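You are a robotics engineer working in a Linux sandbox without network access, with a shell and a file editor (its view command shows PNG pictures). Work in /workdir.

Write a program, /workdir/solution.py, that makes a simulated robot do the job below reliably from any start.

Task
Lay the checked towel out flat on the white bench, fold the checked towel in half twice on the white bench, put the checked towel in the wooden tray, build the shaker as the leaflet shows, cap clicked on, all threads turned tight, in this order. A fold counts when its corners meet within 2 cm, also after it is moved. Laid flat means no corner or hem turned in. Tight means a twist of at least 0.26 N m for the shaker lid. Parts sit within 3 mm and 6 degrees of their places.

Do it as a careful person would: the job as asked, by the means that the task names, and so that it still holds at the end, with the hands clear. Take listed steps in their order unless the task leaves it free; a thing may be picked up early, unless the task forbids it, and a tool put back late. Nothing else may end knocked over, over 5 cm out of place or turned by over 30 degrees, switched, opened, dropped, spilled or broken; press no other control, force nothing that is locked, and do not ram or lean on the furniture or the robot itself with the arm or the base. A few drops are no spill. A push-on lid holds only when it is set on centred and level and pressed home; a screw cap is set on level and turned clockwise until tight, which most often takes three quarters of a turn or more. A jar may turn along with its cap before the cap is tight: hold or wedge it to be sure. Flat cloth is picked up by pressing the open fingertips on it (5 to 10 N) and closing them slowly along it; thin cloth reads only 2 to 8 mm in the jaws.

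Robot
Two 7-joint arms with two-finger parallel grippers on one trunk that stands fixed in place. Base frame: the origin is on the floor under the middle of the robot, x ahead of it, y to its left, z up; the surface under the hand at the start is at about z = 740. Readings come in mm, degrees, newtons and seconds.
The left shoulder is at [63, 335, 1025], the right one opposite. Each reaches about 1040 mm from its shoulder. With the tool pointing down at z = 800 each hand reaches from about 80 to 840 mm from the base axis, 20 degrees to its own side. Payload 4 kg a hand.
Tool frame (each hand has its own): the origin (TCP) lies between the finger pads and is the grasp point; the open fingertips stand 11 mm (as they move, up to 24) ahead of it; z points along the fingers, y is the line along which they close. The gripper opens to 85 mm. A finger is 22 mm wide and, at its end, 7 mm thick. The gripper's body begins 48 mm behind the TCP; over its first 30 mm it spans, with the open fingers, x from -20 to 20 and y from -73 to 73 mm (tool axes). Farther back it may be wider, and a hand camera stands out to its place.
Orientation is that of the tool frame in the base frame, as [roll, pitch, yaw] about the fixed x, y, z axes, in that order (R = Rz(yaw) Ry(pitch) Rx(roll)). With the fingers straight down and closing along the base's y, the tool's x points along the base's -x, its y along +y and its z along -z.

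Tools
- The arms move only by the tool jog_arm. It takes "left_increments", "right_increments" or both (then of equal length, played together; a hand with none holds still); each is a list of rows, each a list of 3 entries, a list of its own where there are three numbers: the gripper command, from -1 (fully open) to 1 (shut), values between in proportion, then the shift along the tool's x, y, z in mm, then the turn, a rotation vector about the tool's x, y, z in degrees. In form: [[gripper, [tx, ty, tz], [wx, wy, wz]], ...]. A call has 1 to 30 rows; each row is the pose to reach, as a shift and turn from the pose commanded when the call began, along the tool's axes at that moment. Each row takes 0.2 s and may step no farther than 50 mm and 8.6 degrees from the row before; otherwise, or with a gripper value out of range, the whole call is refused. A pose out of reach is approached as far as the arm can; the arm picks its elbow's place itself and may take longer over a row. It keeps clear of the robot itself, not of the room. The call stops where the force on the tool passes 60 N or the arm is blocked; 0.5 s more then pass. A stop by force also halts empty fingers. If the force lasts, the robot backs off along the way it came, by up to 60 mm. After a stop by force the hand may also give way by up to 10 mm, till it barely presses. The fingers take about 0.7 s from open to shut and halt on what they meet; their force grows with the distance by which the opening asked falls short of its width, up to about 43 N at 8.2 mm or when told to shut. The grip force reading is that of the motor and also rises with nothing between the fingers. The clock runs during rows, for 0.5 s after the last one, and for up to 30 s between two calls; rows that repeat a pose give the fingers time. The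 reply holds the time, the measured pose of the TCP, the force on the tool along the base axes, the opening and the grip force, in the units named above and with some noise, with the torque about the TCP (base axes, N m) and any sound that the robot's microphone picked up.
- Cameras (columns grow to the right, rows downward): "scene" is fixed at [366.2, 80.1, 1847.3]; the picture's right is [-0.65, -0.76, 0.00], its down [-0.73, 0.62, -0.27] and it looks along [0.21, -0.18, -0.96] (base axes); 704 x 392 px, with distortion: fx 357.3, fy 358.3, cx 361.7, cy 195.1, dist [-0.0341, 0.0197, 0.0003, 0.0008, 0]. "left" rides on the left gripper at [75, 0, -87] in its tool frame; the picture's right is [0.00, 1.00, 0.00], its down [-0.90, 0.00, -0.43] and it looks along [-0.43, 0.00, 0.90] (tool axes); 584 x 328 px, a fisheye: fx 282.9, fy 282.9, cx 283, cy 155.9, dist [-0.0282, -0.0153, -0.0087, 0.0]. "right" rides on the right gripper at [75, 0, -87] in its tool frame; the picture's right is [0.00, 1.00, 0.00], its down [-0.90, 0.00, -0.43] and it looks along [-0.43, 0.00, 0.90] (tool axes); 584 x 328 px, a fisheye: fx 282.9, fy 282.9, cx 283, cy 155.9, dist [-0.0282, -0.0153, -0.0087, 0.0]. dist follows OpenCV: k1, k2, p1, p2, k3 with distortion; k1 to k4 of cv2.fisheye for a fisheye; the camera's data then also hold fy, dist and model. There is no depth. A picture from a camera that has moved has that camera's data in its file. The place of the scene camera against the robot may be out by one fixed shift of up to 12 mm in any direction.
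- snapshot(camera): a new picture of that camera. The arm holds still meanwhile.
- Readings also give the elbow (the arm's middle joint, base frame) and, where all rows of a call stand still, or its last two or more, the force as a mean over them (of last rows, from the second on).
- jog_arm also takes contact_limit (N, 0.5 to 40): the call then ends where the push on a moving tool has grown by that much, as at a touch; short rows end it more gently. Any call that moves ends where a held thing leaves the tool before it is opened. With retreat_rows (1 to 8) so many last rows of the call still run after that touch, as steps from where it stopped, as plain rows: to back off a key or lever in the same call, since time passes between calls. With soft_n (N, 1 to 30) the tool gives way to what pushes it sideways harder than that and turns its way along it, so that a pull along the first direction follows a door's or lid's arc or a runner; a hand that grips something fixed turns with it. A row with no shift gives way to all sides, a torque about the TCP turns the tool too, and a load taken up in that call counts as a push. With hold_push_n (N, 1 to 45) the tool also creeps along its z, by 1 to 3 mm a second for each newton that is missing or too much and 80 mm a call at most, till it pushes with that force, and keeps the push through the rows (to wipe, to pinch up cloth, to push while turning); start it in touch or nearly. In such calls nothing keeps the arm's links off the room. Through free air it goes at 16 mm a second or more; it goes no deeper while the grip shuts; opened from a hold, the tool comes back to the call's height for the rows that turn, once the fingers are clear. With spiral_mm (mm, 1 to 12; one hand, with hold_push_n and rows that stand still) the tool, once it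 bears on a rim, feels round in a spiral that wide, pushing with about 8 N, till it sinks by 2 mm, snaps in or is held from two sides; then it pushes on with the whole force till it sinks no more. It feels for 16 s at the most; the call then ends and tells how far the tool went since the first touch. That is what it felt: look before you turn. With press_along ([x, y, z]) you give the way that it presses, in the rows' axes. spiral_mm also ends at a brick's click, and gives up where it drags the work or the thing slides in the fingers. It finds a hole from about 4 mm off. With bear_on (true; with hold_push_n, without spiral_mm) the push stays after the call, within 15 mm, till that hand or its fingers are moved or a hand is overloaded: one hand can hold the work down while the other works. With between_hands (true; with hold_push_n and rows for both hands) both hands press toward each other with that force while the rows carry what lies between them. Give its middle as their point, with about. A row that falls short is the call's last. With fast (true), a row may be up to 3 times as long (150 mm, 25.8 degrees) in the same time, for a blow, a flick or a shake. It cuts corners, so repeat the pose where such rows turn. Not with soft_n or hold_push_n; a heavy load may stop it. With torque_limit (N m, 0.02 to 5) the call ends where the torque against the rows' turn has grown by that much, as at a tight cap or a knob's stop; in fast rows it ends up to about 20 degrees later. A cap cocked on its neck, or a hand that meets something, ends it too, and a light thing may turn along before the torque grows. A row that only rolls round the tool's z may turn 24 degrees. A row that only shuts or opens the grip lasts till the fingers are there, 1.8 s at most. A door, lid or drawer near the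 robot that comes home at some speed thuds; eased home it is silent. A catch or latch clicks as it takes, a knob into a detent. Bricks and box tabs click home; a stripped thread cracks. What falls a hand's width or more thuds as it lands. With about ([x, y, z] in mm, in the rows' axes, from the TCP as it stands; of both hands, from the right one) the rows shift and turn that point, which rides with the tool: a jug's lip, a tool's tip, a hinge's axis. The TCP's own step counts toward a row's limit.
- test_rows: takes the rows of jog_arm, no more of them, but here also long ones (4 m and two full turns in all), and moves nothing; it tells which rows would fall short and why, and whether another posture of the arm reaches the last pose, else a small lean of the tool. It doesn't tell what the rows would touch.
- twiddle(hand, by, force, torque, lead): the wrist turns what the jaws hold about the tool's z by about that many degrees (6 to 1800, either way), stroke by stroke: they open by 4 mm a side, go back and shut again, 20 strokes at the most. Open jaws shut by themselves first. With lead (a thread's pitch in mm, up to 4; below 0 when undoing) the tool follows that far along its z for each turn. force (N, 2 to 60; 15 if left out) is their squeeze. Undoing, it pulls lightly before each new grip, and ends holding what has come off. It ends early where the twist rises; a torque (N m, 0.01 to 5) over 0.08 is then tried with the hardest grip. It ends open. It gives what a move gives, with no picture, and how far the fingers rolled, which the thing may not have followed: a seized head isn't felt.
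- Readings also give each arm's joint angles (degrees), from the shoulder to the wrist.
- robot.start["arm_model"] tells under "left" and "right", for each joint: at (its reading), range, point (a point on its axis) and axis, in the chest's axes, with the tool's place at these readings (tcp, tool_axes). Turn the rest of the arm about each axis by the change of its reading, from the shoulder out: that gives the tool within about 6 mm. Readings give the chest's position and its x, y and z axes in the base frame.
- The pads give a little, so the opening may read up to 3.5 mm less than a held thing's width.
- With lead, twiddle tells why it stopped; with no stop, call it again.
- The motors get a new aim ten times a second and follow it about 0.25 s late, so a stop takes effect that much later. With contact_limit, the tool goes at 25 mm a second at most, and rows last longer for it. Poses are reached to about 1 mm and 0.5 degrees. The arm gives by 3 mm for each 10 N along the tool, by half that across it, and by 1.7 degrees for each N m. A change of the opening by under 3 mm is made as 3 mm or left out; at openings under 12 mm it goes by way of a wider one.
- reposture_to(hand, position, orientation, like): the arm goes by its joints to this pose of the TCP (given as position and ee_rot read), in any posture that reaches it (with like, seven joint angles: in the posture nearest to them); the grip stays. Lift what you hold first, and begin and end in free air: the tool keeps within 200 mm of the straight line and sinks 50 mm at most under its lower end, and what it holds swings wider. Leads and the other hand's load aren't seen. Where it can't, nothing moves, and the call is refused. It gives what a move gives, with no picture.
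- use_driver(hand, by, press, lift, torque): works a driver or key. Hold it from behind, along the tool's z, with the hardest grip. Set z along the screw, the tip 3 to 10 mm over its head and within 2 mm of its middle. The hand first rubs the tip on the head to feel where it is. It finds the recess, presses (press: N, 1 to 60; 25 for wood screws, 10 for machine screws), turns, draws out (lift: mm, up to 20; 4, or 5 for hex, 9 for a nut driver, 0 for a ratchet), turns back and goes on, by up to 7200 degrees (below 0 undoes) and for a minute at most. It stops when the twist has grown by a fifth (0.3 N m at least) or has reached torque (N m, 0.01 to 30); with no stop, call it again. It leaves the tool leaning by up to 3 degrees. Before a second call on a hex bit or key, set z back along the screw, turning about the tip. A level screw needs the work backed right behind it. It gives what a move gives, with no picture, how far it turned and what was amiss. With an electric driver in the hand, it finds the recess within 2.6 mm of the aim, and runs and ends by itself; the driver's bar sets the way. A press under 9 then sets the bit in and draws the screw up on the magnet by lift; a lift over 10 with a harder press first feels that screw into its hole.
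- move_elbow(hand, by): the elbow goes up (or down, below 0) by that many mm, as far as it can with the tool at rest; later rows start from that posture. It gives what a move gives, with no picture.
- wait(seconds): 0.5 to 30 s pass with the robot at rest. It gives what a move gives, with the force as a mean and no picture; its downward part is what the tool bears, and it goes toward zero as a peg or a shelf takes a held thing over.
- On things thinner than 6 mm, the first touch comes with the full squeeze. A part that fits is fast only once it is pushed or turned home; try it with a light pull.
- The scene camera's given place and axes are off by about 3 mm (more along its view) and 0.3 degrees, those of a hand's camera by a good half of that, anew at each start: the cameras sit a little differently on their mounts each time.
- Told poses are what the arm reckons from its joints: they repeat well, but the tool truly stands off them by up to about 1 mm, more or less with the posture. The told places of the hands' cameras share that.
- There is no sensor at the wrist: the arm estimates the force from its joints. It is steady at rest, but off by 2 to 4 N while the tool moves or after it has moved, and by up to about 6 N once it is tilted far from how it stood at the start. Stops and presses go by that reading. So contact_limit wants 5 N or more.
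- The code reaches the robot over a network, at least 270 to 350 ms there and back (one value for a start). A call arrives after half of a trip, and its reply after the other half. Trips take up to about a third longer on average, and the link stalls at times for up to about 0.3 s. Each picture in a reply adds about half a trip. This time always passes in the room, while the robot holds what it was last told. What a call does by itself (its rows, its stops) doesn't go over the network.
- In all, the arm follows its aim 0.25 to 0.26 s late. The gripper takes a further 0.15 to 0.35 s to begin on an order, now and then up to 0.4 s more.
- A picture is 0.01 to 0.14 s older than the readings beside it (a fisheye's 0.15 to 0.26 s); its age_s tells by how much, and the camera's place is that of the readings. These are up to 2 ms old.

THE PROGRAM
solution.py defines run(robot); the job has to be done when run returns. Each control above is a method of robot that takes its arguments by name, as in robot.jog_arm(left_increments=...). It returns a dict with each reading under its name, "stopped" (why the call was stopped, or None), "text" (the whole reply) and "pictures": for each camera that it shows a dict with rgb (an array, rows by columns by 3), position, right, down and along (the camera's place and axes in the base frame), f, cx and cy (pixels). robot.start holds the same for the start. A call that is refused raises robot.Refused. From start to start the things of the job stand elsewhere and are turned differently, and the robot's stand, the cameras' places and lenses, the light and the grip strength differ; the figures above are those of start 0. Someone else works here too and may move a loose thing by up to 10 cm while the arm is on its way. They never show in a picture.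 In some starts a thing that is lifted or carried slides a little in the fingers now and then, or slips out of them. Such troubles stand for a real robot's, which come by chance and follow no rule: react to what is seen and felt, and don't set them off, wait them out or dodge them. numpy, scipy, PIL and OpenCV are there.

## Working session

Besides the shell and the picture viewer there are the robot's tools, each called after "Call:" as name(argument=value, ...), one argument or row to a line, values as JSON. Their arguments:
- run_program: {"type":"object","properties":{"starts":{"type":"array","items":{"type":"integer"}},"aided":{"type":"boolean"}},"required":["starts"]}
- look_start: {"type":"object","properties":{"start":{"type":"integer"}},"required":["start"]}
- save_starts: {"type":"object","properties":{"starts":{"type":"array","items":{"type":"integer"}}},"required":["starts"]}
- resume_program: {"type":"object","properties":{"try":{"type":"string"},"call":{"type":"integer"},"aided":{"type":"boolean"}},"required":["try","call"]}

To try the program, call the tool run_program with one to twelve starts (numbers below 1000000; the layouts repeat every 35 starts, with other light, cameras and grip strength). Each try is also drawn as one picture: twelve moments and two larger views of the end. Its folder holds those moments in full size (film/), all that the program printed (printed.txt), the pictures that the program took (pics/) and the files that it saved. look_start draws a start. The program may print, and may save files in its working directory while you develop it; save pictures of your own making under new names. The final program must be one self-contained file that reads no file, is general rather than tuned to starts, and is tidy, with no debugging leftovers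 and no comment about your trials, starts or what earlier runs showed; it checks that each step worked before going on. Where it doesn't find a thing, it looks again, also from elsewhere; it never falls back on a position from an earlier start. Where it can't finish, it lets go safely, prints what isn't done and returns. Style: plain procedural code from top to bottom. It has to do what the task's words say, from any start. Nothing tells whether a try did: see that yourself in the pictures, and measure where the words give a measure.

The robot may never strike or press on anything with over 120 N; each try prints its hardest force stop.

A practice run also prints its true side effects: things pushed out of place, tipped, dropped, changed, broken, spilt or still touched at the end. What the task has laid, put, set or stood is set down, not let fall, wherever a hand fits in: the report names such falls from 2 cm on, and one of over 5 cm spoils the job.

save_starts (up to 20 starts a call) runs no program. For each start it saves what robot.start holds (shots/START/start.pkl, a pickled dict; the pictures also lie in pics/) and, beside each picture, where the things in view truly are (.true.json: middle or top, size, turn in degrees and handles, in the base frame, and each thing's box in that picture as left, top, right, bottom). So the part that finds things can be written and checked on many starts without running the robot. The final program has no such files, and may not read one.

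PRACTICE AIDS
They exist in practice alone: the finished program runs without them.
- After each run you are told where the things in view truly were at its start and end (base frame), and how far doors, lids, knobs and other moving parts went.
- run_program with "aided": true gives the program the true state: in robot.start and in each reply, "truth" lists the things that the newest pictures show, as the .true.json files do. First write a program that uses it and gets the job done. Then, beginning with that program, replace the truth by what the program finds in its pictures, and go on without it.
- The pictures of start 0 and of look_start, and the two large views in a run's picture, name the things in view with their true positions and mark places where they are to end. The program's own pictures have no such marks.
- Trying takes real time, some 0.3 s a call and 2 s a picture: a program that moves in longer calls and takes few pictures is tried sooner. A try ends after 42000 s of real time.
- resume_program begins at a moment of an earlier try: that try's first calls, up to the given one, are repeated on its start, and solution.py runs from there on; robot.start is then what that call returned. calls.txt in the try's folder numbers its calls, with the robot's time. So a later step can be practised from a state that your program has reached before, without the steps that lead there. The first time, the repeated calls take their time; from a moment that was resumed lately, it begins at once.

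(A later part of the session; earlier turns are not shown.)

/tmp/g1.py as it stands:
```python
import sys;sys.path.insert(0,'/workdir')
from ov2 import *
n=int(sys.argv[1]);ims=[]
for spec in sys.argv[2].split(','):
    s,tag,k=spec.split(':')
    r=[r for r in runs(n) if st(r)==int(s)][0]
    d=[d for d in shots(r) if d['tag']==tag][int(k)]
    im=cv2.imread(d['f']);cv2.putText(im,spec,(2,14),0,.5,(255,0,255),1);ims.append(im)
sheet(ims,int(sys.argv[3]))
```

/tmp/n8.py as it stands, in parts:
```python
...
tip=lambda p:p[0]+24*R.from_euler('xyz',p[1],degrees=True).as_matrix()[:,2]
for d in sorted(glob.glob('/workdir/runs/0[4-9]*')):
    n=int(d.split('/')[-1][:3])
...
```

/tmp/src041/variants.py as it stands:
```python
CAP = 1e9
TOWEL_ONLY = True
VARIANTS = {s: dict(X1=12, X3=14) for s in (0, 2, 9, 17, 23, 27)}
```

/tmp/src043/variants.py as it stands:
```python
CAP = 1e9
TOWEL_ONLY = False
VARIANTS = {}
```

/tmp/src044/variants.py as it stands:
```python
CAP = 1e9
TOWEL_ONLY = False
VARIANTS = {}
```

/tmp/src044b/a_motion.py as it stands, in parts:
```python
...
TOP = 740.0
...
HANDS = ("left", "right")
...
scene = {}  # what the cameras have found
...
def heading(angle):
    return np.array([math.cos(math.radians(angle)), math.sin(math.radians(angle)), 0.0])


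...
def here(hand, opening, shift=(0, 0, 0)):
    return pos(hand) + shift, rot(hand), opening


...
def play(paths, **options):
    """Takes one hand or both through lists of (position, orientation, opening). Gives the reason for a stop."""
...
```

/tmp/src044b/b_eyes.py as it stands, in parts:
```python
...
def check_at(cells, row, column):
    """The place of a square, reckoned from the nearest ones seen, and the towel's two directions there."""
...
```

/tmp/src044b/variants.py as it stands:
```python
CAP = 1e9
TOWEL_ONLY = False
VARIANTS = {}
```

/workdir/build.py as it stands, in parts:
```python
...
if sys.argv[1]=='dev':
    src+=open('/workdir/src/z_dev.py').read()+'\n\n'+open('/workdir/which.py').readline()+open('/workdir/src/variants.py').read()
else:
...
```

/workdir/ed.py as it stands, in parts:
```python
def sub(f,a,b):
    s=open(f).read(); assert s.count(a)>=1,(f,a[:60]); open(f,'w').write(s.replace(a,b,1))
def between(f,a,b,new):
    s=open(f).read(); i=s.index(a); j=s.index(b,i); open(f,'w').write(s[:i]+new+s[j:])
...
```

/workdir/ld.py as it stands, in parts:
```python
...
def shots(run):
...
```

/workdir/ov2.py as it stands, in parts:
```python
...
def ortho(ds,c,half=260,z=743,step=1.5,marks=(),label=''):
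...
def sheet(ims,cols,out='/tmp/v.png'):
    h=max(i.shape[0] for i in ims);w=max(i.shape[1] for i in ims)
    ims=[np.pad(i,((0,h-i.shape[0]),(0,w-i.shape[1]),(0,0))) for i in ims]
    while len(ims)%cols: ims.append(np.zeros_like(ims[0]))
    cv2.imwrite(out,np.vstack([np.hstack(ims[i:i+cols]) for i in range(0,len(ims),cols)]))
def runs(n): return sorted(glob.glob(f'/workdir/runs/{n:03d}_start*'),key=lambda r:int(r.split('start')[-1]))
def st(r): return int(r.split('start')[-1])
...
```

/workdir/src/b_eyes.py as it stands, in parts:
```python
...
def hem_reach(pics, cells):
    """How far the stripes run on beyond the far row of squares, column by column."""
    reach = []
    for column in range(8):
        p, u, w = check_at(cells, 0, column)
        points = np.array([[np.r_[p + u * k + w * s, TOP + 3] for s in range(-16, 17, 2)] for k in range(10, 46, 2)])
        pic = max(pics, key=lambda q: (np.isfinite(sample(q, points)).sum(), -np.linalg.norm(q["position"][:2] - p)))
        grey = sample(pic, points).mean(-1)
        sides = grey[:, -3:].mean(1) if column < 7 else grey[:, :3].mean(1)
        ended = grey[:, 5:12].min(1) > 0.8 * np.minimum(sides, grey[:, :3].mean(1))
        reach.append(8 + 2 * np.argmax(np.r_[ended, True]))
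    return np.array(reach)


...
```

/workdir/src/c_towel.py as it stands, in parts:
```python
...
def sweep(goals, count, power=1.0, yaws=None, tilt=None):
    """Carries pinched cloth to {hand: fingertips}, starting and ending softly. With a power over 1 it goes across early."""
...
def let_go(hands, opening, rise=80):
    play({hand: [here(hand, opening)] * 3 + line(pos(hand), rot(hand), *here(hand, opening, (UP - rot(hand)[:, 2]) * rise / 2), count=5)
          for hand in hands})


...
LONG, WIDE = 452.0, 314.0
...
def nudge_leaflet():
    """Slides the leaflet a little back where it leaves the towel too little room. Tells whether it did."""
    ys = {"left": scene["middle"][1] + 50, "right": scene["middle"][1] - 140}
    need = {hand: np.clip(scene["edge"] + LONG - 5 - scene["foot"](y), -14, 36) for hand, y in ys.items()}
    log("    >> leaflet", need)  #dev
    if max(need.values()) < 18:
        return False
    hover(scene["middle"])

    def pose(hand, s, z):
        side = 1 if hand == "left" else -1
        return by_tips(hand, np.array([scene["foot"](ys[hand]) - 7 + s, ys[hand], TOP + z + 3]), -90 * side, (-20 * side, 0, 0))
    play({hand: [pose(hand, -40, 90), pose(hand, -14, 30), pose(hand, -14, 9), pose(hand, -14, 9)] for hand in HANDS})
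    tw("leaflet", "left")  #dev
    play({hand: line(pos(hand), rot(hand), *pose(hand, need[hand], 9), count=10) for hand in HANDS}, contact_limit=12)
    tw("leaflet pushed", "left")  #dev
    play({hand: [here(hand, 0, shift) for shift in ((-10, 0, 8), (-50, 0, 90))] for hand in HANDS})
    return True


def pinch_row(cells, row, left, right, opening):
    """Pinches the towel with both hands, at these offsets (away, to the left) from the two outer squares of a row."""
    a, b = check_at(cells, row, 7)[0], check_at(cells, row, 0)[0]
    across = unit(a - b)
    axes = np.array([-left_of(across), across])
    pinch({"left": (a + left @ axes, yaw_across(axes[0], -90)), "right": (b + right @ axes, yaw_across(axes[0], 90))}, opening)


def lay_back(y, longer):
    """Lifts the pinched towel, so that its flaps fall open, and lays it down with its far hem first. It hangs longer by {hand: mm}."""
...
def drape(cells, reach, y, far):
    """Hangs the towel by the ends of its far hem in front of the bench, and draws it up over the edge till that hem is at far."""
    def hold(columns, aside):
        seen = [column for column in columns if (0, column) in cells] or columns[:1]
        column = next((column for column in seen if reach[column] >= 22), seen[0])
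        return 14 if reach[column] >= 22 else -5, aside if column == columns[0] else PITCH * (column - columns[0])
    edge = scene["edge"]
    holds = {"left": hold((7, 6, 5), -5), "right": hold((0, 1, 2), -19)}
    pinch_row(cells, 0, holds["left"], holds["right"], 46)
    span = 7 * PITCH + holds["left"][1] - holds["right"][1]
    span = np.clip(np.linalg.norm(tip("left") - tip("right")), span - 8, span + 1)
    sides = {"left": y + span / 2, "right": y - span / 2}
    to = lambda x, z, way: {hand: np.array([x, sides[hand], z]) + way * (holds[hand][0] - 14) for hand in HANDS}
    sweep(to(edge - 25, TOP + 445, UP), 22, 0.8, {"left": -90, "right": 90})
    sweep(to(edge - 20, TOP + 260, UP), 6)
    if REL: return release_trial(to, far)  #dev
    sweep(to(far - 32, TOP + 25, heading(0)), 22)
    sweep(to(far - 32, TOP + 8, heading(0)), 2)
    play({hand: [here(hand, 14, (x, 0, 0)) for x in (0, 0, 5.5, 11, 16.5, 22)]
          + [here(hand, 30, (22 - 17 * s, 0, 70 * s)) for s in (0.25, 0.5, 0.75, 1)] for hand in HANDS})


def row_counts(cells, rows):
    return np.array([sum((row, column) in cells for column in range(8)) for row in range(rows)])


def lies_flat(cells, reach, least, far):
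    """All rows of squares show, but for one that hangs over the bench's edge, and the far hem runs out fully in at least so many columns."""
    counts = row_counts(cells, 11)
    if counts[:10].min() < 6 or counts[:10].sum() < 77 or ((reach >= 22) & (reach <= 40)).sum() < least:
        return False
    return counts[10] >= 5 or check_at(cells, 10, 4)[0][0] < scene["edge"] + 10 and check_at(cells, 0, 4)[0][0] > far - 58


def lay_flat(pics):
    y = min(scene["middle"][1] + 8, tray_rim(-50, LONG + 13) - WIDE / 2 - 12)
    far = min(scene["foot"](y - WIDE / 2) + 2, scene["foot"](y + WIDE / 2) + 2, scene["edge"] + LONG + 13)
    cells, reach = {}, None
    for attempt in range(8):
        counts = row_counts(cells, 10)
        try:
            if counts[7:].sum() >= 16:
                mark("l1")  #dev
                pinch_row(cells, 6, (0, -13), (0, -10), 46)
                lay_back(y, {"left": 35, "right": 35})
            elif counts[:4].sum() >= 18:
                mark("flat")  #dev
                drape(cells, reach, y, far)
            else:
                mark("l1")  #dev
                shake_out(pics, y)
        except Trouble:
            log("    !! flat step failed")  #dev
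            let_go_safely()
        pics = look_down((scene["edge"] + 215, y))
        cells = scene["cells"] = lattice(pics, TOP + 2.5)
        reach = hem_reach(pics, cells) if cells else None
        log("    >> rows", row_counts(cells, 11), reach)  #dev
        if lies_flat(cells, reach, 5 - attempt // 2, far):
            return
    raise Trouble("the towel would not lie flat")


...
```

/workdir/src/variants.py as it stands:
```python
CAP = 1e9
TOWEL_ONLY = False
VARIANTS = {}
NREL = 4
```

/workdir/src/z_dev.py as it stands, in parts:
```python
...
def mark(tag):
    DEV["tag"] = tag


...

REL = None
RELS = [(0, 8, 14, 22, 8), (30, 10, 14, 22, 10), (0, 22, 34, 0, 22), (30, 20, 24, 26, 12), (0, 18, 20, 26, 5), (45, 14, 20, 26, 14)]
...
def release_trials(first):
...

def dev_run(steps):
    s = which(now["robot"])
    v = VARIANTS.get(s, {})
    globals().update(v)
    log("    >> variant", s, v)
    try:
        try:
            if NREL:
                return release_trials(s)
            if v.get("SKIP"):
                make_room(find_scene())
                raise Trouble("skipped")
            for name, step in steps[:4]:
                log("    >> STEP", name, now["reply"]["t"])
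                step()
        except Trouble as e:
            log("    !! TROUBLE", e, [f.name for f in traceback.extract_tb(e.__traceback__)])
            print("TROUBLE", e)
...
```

```bash
cd /workdir; python3 - <<'E'
import sys;sys.path.insert(0,'/workdir')
from ed import *
between(C,'''    if REL: return release_trial''','''

def row_counts''','''    sweep(to(far - 42, TOP + 28, heading(0)), 22, tilt=(0, -20, 0))
    sweep(to(far - 42, TOP + 20, heading(0)), 2)
    stroke = [(0, 0), (0, 0), (6, -3), (12, -6), (18, -9), (24, -11), (20, 5), (15, 25), (10, 45), (5, 65)]
    play({hand: [here(hand, 24, (x, 0, z)) for x, z in stroke] for hand in HANDS})


def pull_back(cells):
    """Draws the towel a little toward the robot, which unrolls its far hem and brings that within reach."""
    pinch_row(cells, 6, (0, -13), (0, -10), 46)
    sweep({hand: tip(hand) + [-105, 0, 40] for hand in HANDS}, 12, yaws={"left": -90, "right": 90})
    let_go(HANDS, 45)
''')
sub(C,'''            if counts[7:].sum() >= 16:
                mark("l1")  #dev
                pinch_row(cells, 6, (0, -13), (0, -10), 46)
                lay_back(y, {"left": 35, "right": 35})
''','''            if counts[5:8].sum() >= 18 and check_at(cells, 0, 4)[0][0] > scene["edge"] + 335:
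                mark("l1")  #dev
                pull_back(cells)
''')
sub(C,'''        if lies_flat(cells, reach, 5 - attempt // 2, far):
''','''        if attempt == 1 and FORCE: continue  #dev
        if lies_flat(cells, reach, 8 - attempt // 2, far):
''')
sub(C,'''scene["edge"] + LONG - 5 - scene["foot"](y), -14, 36)''','''scene["edge"] + LONG - 2 - scene["foot"](y), -14, 36)''')
sub(C,'''    if max(need.values()) < 18:''','''    if max(need.values()) < 16:''')
sub(B,'''for k in range(10, 46, 2)])''','''for k in range(10, 48, 2)])''')
sub(B,'''np.argmax(np.r_[ended, True]))''','''np.argmax(np.r_[ended[:-2] & ended[2:], True]))''')
between(Z,'REL = None','def dev_run','FORCE = False\n\n\n')
sub(Z,'''            if NREL:
                return release_trials(s)
''','')
open('/workdir/src/variants.py','w').write('CAP = 1e9\nTOWEL_ONLY = True\nVARIANTS = {}\n')
E
cat /tmp/s1.py; python3 /tmp/s1.py 044 "f1,f2 top,f2 low,f2 laid,f2 open,t pinched,end"; cat /tmp/n8.py
```

```text
import sys,re,glob,ast,numpy as np,itertools
N=sys.argv[1]
tags=sys.argv[2].split(',') if len(sys.argv)>2 else ['f1','c shut','f2 top','f2 laid','f2 open','packet','t pushed','t pinched','t hang','t laid','end']
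for d in sorted(glob.glob(f'/workdir/runs/{N}_*')):
    L=open(d+'/log.txt').read().split('\n')
    e=[l for l in L if '>> scene' in l][0]
    print('==',d[-4:],e[12:45],' '.join(l.strip()[3:].split(' [')[0] for l in L if re.search('>> (overhang|short|skew|scoop)',l)))
    last={}
    for l in L:
        m=re.match(r'\s+TW (.*?) (\d+) (\[\[.*\]\])',l)
        if m and m[1] in tags and (m[1] not in last or m[1] in('t pushed','f2 top')): last[m[1]]=np.array(ast.literal_eval(m[3]))
    for t in tags:
        if t in last:
            c=last[t]; mx=max(np.linalg.norm(a-b) for a,b in itertools.combinations(c,2))
            print(f'   {t:10s}',f'max {mx:4.0f}','B',c[1].tolist(),' rel C',(c[2]-c[1]).tolist(),'D',(c[3]-c[1]).tolist(),'A',(c[0]-c[1]).tolist())
== 1087  [ 594. -199.] 380.2 [839, 847] ( overhang 2.4 scoop 3.2 short 22 short 22 short 10 overhang 4.8
   f1         max  322 B [366, -339, 741]  rel C [1, -10, 1] D [-7, 303, -6] A [-7, 312, -9]
   f2 top     max  236 B [408, -225, 741]  rel C [-3, -4, 2] D [-11, 164, 167] A [-10, 165, 167]
   f2 low     max   62 B [407, -217, 741]  rel C [-3, -3, 2] D [4, 24, 55] A [5, 25, 56]
   f2 laid    max   48 B [408, -204, 741]  rel C [-4, -4, 2] D [3, 13, 45] A [4, 13, 46]
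   f2 open    max   13 B [407, -203, 741]  rel C [-4, -4, 2] D [-5, -12, 3] A [-3, -4, 12]
   t pinched  max   14 B [371, -209, 764]  rel C [-3, -1, 5] D [-3, -10, 9] A [-2, -3, 11]
   end        max   10 B [576, 82, 747]  rel C [-1, 0, 2] D [-4, -9, 3] A [-6, 0, 7]
== 1088  [589. -97.] 382.1 [825, 841] (ar overhang 2.4 scoop 2.4 short 22 short 22 short 18 overhang 4.8
   f1         max  318 B [371, -256, 741]  rel C [2, -8, 1] D [-9, 303, -6] A [-5, 310, -12]
   f2 top     max  238 B [416, -131, 741]  rel C [-4, 0, 1] D [-18, 169, 167] A [-14, 169, 166]
   f2 low     max   62 B [415, -123, 741]  rel C [-4, 1, 1] D [3, 31, 52] A [7, 31, 53]
   f2 laid    max   45 B [413, -106, 741]  rel C [-3, 2, 5] D [5, 14, 42] A [9, 14, 42]
   f2 open    max   20 B [413, -107, 741]  rel C [-4, 3, 1] D [-3, -7, 3] A [-7, 10, 13]
   t pinched  max   25 B [373, -118, 754]  rel C [-1, 0, 11] D [0, -10, 12] A [-6, 8, 23]
   end        max   24 B [482, 121, 747]  rel C [-5, 2, 1] D [-4, -10, 2] A [-16, 10, 6]
== 1094  [ 488. -199.] 280.6 [700, 692] ( overhang 2.7 scoop 2.3 short 20 short 5 overhang 4.4
   f1         max  323 B [265, -343, 741]  rel C [2, -7, 1] D [-5, 306, -5] A [-5, 316, -11]
   f2 top     max  235 B [280, -220, 741]  rel C [1, -4, 1] D [19, 158, 169] A [21, 159, 169]
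   f2 low     max   60 B [280, -219, 741]  rel C [0, -4, 1] D [13, 17, 53] A [15, 17, 55]
   f2 laid    max   49 B [279, -214, 741]  rel C [1, -4, 1] D [13, 12, 43] A [16, 12, 45]
   f2 open    max   14 B [279, -213, 741]  rel C [0, -4, 1] D [7, -9, 4] A [7, -5, 11]
   t pinched  max   16 B [272, -212, 771]  rel C [0, -4, 2] D [3, -11, 0] A [13, -5, 8]
   end        max    9 B [362, 79, 747]  rel C [0, 0, 2] D [4, -8, 3] A [3, -2, 7]
== 1098  [491. -95.] 281.7 [715, 747] (ar overhang 2.5 scoop 3.1 short 22 short 18 overhang 4.3
   f1         max  322 B [269, -237, 741]  rel C [0, -9, 1] D [-9, 305, -6] A [-8, 313, -9]
   f2 top     max  236 B [292, -120, 741]  rel C [-4, -4, 2] D [3, 162, 168] A [7, 163, 168]
   f2 low     max   58 B [291, -118, 741]  rel C [-4, -3, 2] D [4, 19, 53] A [8, 19, 54]
   f2 laid    max   48 B [291, -117, 741]  rel C [-4, -4, 2] D [3, 13, 43] A [7, 13, 45]
   f2 open    max   10 B [291, -117, 741]  rel C [-4, -4, 2] D [-5, -4, 3] A [-2, -1, 10]
   t pinched  max   14 B [277, -119, 760]  rel C [-5, -2, 8] D [-6, -5, 12] A [-3, -1, 14]
   end        max   12 B [414, 146, 747]  rel C [-6, -3, 1] D [-9, -4, 3] A [-11, 1, 4]
== 1101  [ 538. -148.] 331.0 [754, 754] ( overhang 2.4 scoop 2.9 short 22 short 13 overhang 5.1
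   f1         max  319 B [317, -295, 741]  rel C [2, -6, 0] D [-8, 306, -4] A [-9, 313, -6]
   f2 top     max  238 B [342, -180, 741]  rel C [-2, -2, 2] D [1, 170, 165] A [3, 171, 166]
   f2 low     max   56 B [342, -180, 741]  rel C [-2, -1, 2] D [0, 23, 49] A [1, 23, 51]
   f2 laid    max   45 B [341, -177, 741]  rel C [-2, -1, 2] D [1, 18, 40] A [2, 17, 42]
   f2 open    max    8 B [341, -175, 741]  rel C [-2, -1, 2] D [-4, -3, 3] A [-5, 4, 5]
   t pinched  max   14 B [323, -169, 758]  rel C [-4, 1, 6] D [-5, -2, 10] A [-5, 5, 12]
   end        max   11 B [445, 84, 747]  rel C [-3, 0, 2] D [-5, -2, 3] A [-7, 7, 4]
== 1102  [ 440. -196.] 230.8 [668, 676] ( 
   end        max  132 B [492, 112, 747]  rel C [-30, 41, 0] D [-50, 112, 1] A [-2, 130, 21]
== 1103  [589. -46.] 380.6 [810, 785] (ar overhang 3.6 scoop 2.8 short 22 short 22 short 5 overhang 4.4
   f1         max  325 B [368, -196, 741]  rel C [2, -11, 0] D [-5, 302, -5] A [-4, 314, -10]
   f2 top     max  237 B [398, -78, 741]  rel C [3, -5, 1] D [-5, 168, 158] A [-3, 169, 162]
   f2 low     max   52 B [396, -66, 741]  rel C [2, -5, 1] D [9, 17, 43] A [10, 15, 48]
   f2 laid    max   43 B [396, -66, 741]  rel C [2, -5, 1] D [9, 15, 34] A [11, 13, 39]
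   f2 open    max   13 B [396, -66, 741]  rel C [2, -5, 1] D [5, -4, 5] A [11, 0, 6]
   t pinched  max    7 B [369, -70, 766]  rel C [0, -4, 1] D [2, -4, 2] A [6, -1, -2]
   end        max   17 B [487, 186, 747]  rel C [3, -2, 1] D [13, -2, 5] A [14, 6, 7]
== 1104  [ 542. -149.] 332.9 [768, 801] ( overhang 2.3 scoop 2.3 short 16 short 11 overhang 4.4
   f1         max  324 B [319, -293, 741]  rel C [2, -9, 1] D [-9, 305, -3] A [-9, 315, -6]
   f2 top     max  232 B [332, -166, 741]  rel C [-3, -3, 2] D [17, 156, 167] A [18, 157, 168]
   f2 low     max   58 B [331, -169, 741]  rel C [-3, -2, 2] D [6, 21, 51] A [8, 21, 53]
   f2 laid    max   47 B [331, -167, 741]  rel C [-3, -3, 2] D [6, 13, 42] A [8, 13, 44]
   f2 open    max    7 B [331, -167, 741]  rel C [-3, -3, 2] D [0, -6, 4] A [1, -1, 5]
   t pinched  max    7 B [321, -163, 766]  rel C [-3, -1, 4] D [-2, -6, 4] A [0, -2, 5]
   end        max    7 B [474, 105, 747]  rel C [-1, 0, 2] D [-1, -5, 4] A [-1, 2, 6]
== 1107  [ 547. -116.] 332.8 [806, 806] ( overhang 2.3 scoop 2.9 short 22 short 22 short 14 overhang 4.7
   f1         max  319 B [319, -262, 740]  rel C [0, -6, 3] D [-8, 307, -1] A [-10, 313, -4]
   f2 top     max  238 B [361, -145, 741]  rel C [-3, 0, 3] D [-12, 167, 169] A [-11, 168, 168]
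   f2 low     max   58 B [361, -138, 741]  rel C [-4, 0, 2] D [6, 22, 52] A [6, 23, 53]
   f2 laid    max   44 B [360, -125, 741]  rel C [-4, 1, 4] D [6, 9, 42] A [7, 10, 42]
   f2 open    max   16 B [359, -125, 741]  rel C [-3, 1, 1] D [-1, -10, 3] A [-5, 2, 12]
   t pinched  max   15 B [324, -133, 763]  rel C [-2, 0, 4] D [-1, -11, 6] A [-6, 1, 13]
   end        max   17 B [461, 116, 747]  rel C [0, 2, 1] D [0, -9, 3] A [-7, 6, 5]
== 1114  [588. -46.] 379.1 [832, 857] (ar overhang 2.3 scoop 2.9 short 22 short 14 overhang 4.9
   f1         max  322 B [364, -192, 740]  rel C [2, -6, 1] D [-3, 308, -9] A [-3, 316, -13]
   f2 top     max  237 B [388, -77, 741]  rel C [-1, -1, 2] D [6, 169, 166] A [6, 170, 165]
   f2 low     max   56 B [388, -74, 741]  rel C [-1, -1, 2] D [6, 22, 49] A [6, 22, 51]
   f2 laid    max   46 B [388, -73, 741]  rel C [-2, -1, 2] D [6, 17, 40] A [6, 17, 42]
   f2 open    max   11 B [388, -73, 741]  rel C [-2, -1, 2] D [0, -2, 5] A [1, 4, 10]
   t pinched  max    9 B [369, -68, 762]  rel C [-2, 0, 4] D [-1, -3, 7] A [-1, 3, 8]
   end        max   10 B [506, 247, 747]  rel C [0, 0, 2] D [-2, -3, 5] A [-2, 6, 8]
== 1115  [442. -98.] 231.2 [652, 652] (ar overhang 3.7 scoop 2.8 short 19 short 9 overhang 5.3
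   f1         max  323 B [217, -242, 741]  rel C [2, -9, 0] D [-6, 304, -6] A [-8, 314, -9]
   f2 top     max  235 B [230, -118, 741]  rel C [1, -6, 1] D [17, 158, 167] A [18, 158, 169]
   f2 low     max   58 B [229, -115, 741]  rel C [1, -7, 1] D [11, 16, 51] A [12, 15, 53]
   f2 laid    max   47 B [228, -112, 741]  rel C [1, -6, 1] D [11, 10, 41] A [12, 9, 44]
   f2 open    max   14 B [228, -110, 741]  rel C [0, -7, 1] D [5, -13, 3] A [5, -8, 5]
   t pinched  max   17 B [227, -103, 770]  rel C [-1, -7, 3] D [1, -16, 5] A [2, -12, 7]
   end        max   10 B [286, 169, 747]  rel C [2, 0, 2] D [1, -9, 4] A [0, -2, 5]
== 1119  [587. -47.] 380.1 [823, 815] (ar overhang 1.5 overhang 1.5 overhang 2.5 scoop 2.5 short 22 short 15 overhang 4.4
   f1         max  321 B [366, -192, 741]  rel C [2, -8, 0] D [-3, 303, -7] A [-3, 313, -12]
   f2 top     max  234 B [394, -61, 741]  rel C [0, -1, 2] D [17, 151, 178] A [15, 153, 172]
   f2 low     max   67 B [393, -57, 741]  rel C [0, 1, 2] D [23, 18, 60] A [21, 22, 57]
   f2 laid    max   56 B [393, -57, 741]  rel C [0, 1, 2] D [23, 10, 50] A [21, 15, 48]
   f2 open    max   16 B [393, -57, 741]  rel C [0, 1, 2] D [9, -11, 6] A [4, -1, 6]
   t pinched  max   14 B [369, -58, 765]  rel C [1, 1, 2] D [4, -12, -1] A [3, -3, 6]
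   end        max   14 B [546, 222, 747]  rel C [2, 2, 2] D [6, -11, 3] A [0, 1, 5]
import sys,re,glob,ast,numpy as np
from scipy.spatial.transform import Rotation as R
tip=lambda p:p[0]+24*R.from_euler('xyz',p[1],degrees=True).as_matrix()[:,2]
for d in sorted(glob.glob('/workdir/runs/0[4-9]*')):
    n=int(d.split('/')[-1][:3])
    if n<int(sys.argv[1]): continue
    pose={};out=[];sp=[]
    for l in open(d+'/log.txt'):
        k=re.match(r'\d+ t \S+ (\w) (\[.*?\]) (\[.*?\]) F (\[.*?\])',l)
        if k:
            pose[k[1]]=[np.array(ast.literal_eval(v),float) for v in k.groups()[1:]]
            if 'flap/carry' in l and k[1]=='r':
                out.append((pose['l'][2][0]-pose['r'][2][0])/2);sp.append(np.linalg.norm(tip(pose['l'])-tip(pose['r'])))
    if out: print(d.split('/')[-1].ljust(14),' '.join(f'{v:4.1f}' for v in out),'|',' '.join(f'{v:3.0f}' for v in sp))
```

```bash
cd /workdir; python3 /tmp/n8.py 44; awk '/STEP the second fold/,/STEP putting/' runs/044_start1088/log.txt | grep -E ">>|TW|flap/carry" | cut -c1-130 | tail -52; python3 /tmp/g1.py 44 "1088:f2 low:0,1088:f2 low:1,1088:f2 laid:0,1088:f2 far off:0,1088:f2 open:0,1088:packet:0" 2
```

```text
044_start1087   0.9  4.2  4.4  4.3  0.6  0.5  0.7  0.4  0.5  1.1 | 198 204 205 205 202 198 199 199 199 199
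044_start1088  -0.5  3.6  5.5  2.8 -0.6 -0.9 -0.2 -0.8 -1.6 -1.9 | 199 205 206 204 202 199 199 198 199 199
044_start1094  -0.8 -0.6  0.6  0.1  0.2  1.1 -0.4 -0.5 -0.1 -0.6 | 201 210 211 211 211 211 211 210 211 211
044_start1098  -0.3  3.5  2.8  0.9  0.1  1.6  1.5  1.2  1.5  1.2 | 196 204 203 202 200 200 201 200 200 201
044_start1101  -0.8 -0.1  0.3 -0.9  0.2  0.7  1.6  1.2  1.2  0.8 | 196 209 208 208 209 208 209 209 207 209
044_start1103  -0.6  0.3 -0.1  0.6  0.3 -0.6  0.0  0.3  0.6  0.6 | 210 211 211 211 211 211 211 211 211 211
044_start1104  -0.4  0.3  1.3  1.4  0.2  0.2 -0.6 -0.3 -0.4 -1.1 | 201 210 212 210 211 210 212 211 211 211
044_start1107  -0.6  4.3  4.5  1.8  0.4 -0.9 -0.1 -1.8 -1.2 -1.8 | 200 206 206 205 203 200 201 199 201 200
044_start1114  -0.8 -0.4 -0.2  0.0  0.2  0.3  0.0  0.5  0.5  0.3 | 199 211 211 210 211 210 210 211 211 211
044_start1115  -1.0  0.8  0.8  1.2  0.9  0.9  2.1  0.8  1.5  1.1 | 197 207 208 208 208 208 208 206 206 206
044_start1119   1.0  1.4  2.0  1.1  1.2  0.7  2.0  1.9  1.4  0.7 | 204 211 211 211 211 211 212 211 211 210
   TW under 82 [[376, 40, 778], [371, -256, 741], [373, -264, 742], [370, 36, 778]] 0.52 778.0
    >> overhang 2.4
   TW c shut 84 [[378, 38, 778], [371, -254, 741], [367, -256, 743], [375, 38, 781]] 0.51 781.0
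   TW rod 88 [[390, 19, 835], [371, -254, 741], [367, -255, 743], [386, 18, 837]] 0.47 837.0
    >> rod end moved [ 2. -1.]
   TW scoop 91 [[390, 19, 835], [371, -254, 741], [367, -255, 743], [386, 18, 837]] 0.47 837.0
    >> scoop 2.4
   TW scooped 94 [[390, 19, 835], [379, -242, 741], [375, -242, 743], [386, 18, 837]] 0.43 837.0
95 t 246.3 l [393.6, 26.4, 818.2] [165, 0, 0] F [0.1, -0.2, 0.0] gap 2.4 40.3 q [40, 33, 10, 114, -36, 31, -2] el [238, 186, 1378]
95 t 246.3 r [592.1, 26.8, 808.2] [170, 0, 0] F [1.0, 0.0, -0.5] gap 2.4 40.3 q [39, 63, 6, 46, 3, 77, -38] el [354, -97, 1215] fl
96 t 248.8 l [396.0, 113.3, 838.2] [170, 0, 0] F [4.3, 0.5, 0.4] gap 2.4 40.9 q [37, 27, 15, 118, -29, 34, 0] el [218, 219, 1399] 
96 t 248.8 r [598.8, 133.7, 839.1] [178, -3, 0] F [-3.0, -1.5, 0.3] gap 2.4 40.7 q [43, 69, 4, 26, 0, 84, -42] el [350, -66, 1176]
97 t 250.9 l [396.8, 37.9, 894.4] [-180, 0, 0] F [6.3, 3.1, 0.9] gap 2.4 41.0 q [58, 29, 25, 101, -15, 54, -27] el [174, 157, 1391
97 t 250.9 r [602.1, 55.6, 893.5] [180, 0, 0] F [-4.8, -0.1, 0.8] gap 2.4 40.7 q [36, 58, 2, 41, -2, 82, -35] el [352, -126, 1249]
   TW f2 top 98 [[402, 38, 907], [416, -131, 741], [412, -131, 742], [398, 37, 908]] 0.32 909.0
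   TW f2 top 99 [[402, 38, 907], [416, -131, 741], [412, -131, 742], [398, 38, 908]] 0.32 909.0
    >> base [432.61397115 -94.06461437] [634.7148359 -94.1489607]
    >> corners [ 408. -126.] [ 638. -126.]
100 t 253.1 l [415.5, 40.8, 890.4] [-180, 0, 0] F [2.2, 0.3, 2.0] gap 2.4 40.7 q [56, 31, 25, 98, -16, 55, -25] el [189, 153, 1384
100 t 253.1 r [619.4, 34.1, 893.8] [-180, 0, 0] F [-3.3, 0.3, 0.0] gap 2.4 40.6 q [33, 57, 2, 42, -2, 81, -32] el [359, -140, 1252
    >> corners [ 408. -126.] [ 638. -126.]
101 t 254.9 l [414.2, -2.2, 863.3] [-167, 0, 0] F [0.2, 2.9, 2.0] gap 2.4 40.9 q [64, 43, 28, 84, -9, 66, -37] el [190, 72, 1331] 
101 t 254.9 r [614.4, -9.9, 886.6] [-165, 0, 0] F [1.3, 1.5, 0.5] gap 2.4 41.3 q [20, 48, -6, 64, -10, 62, -20] el [357, -225, 130
    >> corners [ 408. -126.] [ 638. -126.]
102 t 256.7 l [416.6, -45.8, 824.0] [-154, 0, 0] F [0.0, 2.8, 1.0] gap 2.4 41.3 q [68, 58, 29, 64, -7, 81, -45] el [202, 1, 1245] 
102 t 256.7 r [611.3, -53.5, 863.1] [-150, 0, 0] F [1.8, 0.9, 0.5] gap 2.4 40.5 q [3, 48, -18, 78, -21, 50, -2] el [374, -318, 130
   TW f2 pull 103 [[422, -51, 836], [415, -123, 741], [411, -122, 742], [418, -52, 836]] 0.27 867.0
   TW f2 pull 104 [[422, -51, 836], [415, -123, 741], [411, -122, 742], [418, -52, 836]] 0.27 867.0
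    >> outer [[46.0, 5.0], [189.0, -10.0]]
    >> corners [ 408. -116.] [ 638. -140.]
105 t 259.4 l [416.9, -66.7, 795.7] [-149, 0, 0] F [-0.2, 2.6, 0.9] gap 2.4 40.8 q [68, 67, 28, 52, -6, 89, -48] el [213, -26, 118
105 t 259.4 r [609.5, -100.2, 830.9] [-144, 0, 0] F [0.1, 1.6, 2.4] gap 2.4 40.7 q [-8, 52, -23, 83, -25, 46, 11] el [388, -381, 1
   TW f2 pull 106 [[422, -74, 808], [415, -123, 741], [411, -122, 742], [418, -74, 807]] 0.26 834.0
   TW f2 pull 107 [[422, -74, 808], [415, -123, 741], [411, -122, 742], [418, -74, 807]] 0.26 834.0
    >> outer [[43.0, -0.0], [187.0, -1.0]]
    >> corners [ 408. -117.] [ 638. -141.]
108 t 261.9 l [416.4, -84.2, 781.3] [-146, 0, 0] F [0.1, 2.5, -0.3] gap 2.4 40.6 q [67, 72, 28, 43, -6, 95, -50] el [220, -38, 115
108 t 261.9 r [610.8, -117.4, 803.3] [-141, 0, 0] F [1.8, 1.8, 1.3] gap 2.4 40.8 q [-12, 57, -25, 83, -26, 44, 16] el [401, -409, 
   TW f2 low 109 [[422, -92, 794], [415, -123, 741], [411, -122, 742], [418, -92, 793]] 0.25 807.0
    >> corners [ 408. -117.] [ 638. -141.]
110 t 263.9 l [416.5, -91.6, 773.9] [-145, 0, 0] F [-1.3, 2.7, -0.2] gap 2.4 40.8 q [67, 75, 28, 38, -6, 98, -51] el [225, -42, 11
110 t 263.9 r [613.1, -123.1, 780.3] [-140, 0, 0] F [2.0, 1.1, 2.5] gap 2.4 40.7 q [-14, 60, -26, 83, -26, 43, 20] el [411, -423, 
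   TW f2 low 111 [[422, -99, 786], [414, -115, 742], [411, -113, 746], [418, -99, 785]] 0.25 790.0
    >> corners [ 408. -109.] [ 638. -141.]
112 t 265.9 l [416.8, -84.1, 771.9] [-145, 0, 0] F [-0.5, 0.3, -0.1] gap 2.4 40.7 q [67, 74, 28, 41, -6, 96, -50] el [223, -41, 11
112 t 265.9 r [611.7, -124.6, 774.0] [-140, 0, 0] F [3.2, 0.6, 2.3] gap 2.4 41.3 q [-14, 61, -27, 83, -26, 42, 20] el [413, -424, 
   TW f2 laid 113 [[422, -92, 783], [413, -106, 741], [410, -104, 746], [418, -92, 783]] 0.25 788.0
   TW f2 far off 115 [[422, -92, 783], [413, -106, 741], [410, -104, 745], [418, -92, 782]] 0.26 784.0
   TW f2 open 117 [[406, -97, 754], [413, -107, 741], [409, -104, 742], [410, -114, 744]] 0.27 776.0
   TW packet 120 [[406, -97, 754], [413, -107, 741], [409, -104, 742], [410, -114, 744]] 0.27 776.0
    >> packet [3 4 4 4 4 4 0 0]
    >> STEP putting the towel in the tray 280.4
```

View /tmp/v.png

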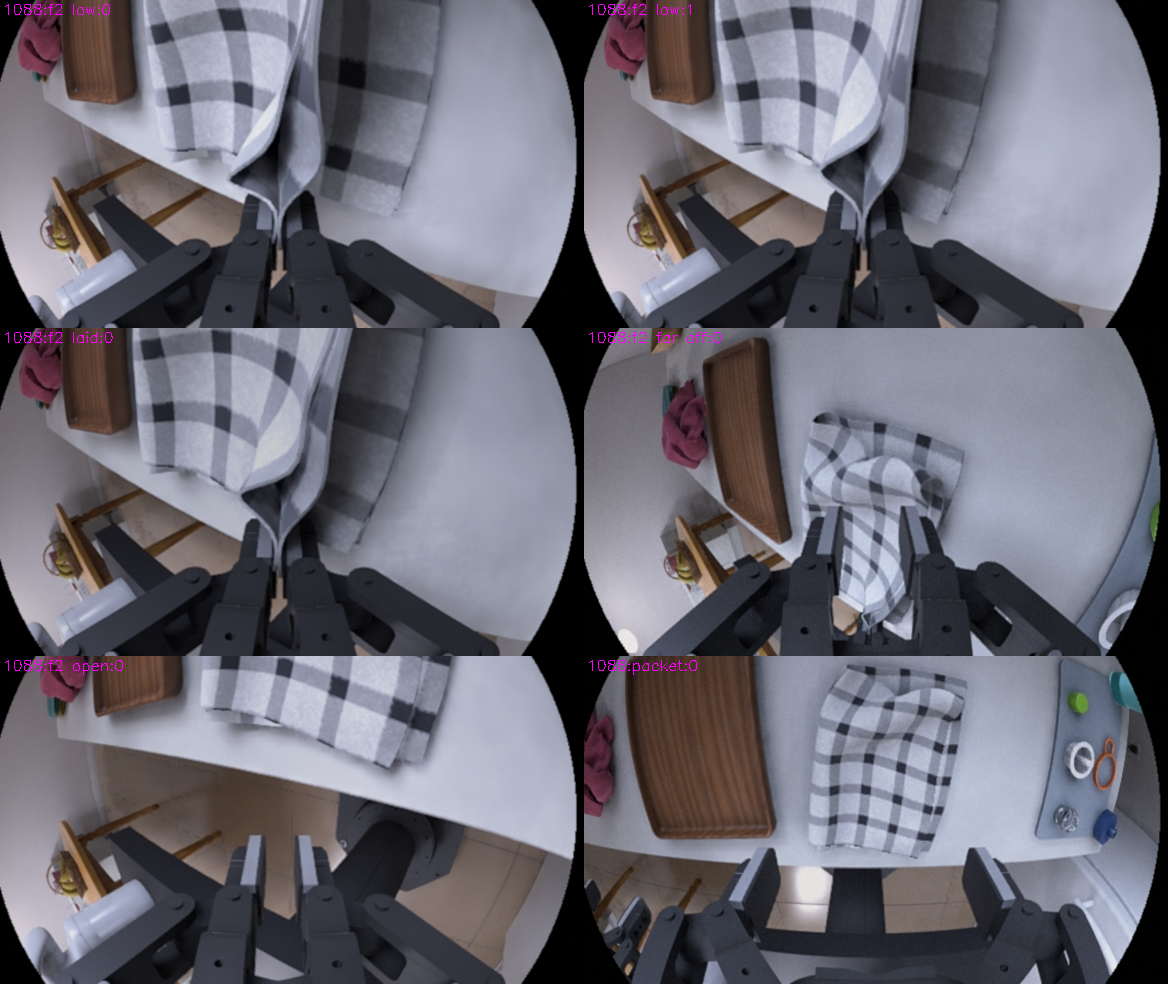

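```bash
cd /workdir; cat > /tmp/p4.py <<'E'
import sys;sys.path.insert(0,'/workdir')
from ov2 import *
ims=[]
for r in runs(int(sys.argv[1])):
    S=[d for d in shots(r) if d['tag']=='packet']
    if not S: continue
    d=S[0];c=d['T'][1][:2]+[110,75]
    im=ortho([d],c,half=150,z=748,step=1.1,label=str(st(r)))
    ims.append(im[:,25:-25])
sheet(ims,int(sys.argv[2]))
E
python3 /tmp/p4.py 44 6
```

```text
(no output)
```

View /tmp/v.png

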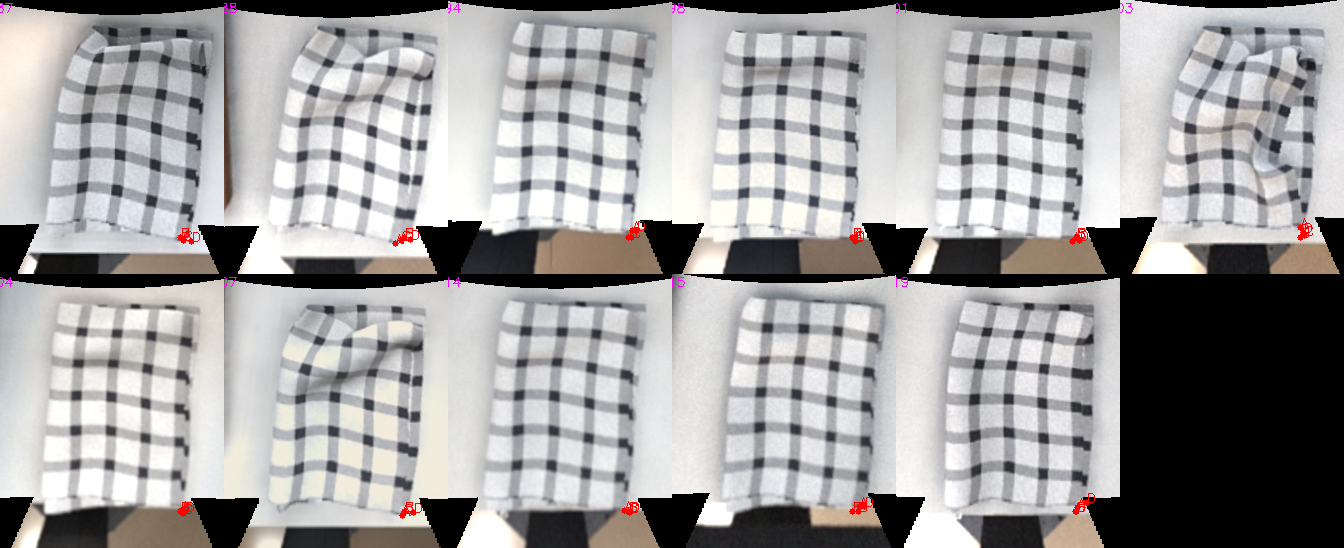

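```bash
cd /workdir; cat > /tmp/p5.py <<'E'
import sys;sys.path.insert(0,'/workdir')
from ov2 import *
ims=[]
for s in sys.argv[2].split(','):
    r=[r for r in runs(int(sys.argv[1])) if st(r)==int(s)][0]
    S=shots(r)
    for tag in sys.argv[3].split(','):
        tag,k=(tag.split(':')+['-1'])[:2]
        d=[d for d in S if d['tag']==tag and d['cam']=='right'][int(k)]
        im=cv2.imread(d['f'])[70:310,150:430].copy();cv2.putText(im,s+' '+tag,(2,14),0,.5,(255,0,255),1);ims.append(im)
sheet(ims,len(sys.argv[3].split(',')))
E
python3 /tmp/p5.py 44 1087,1088,1107,1103,1104,1114 "rod,scoop,scooped,f2 top,f2 pull:0"
```

```text
(no output)
```

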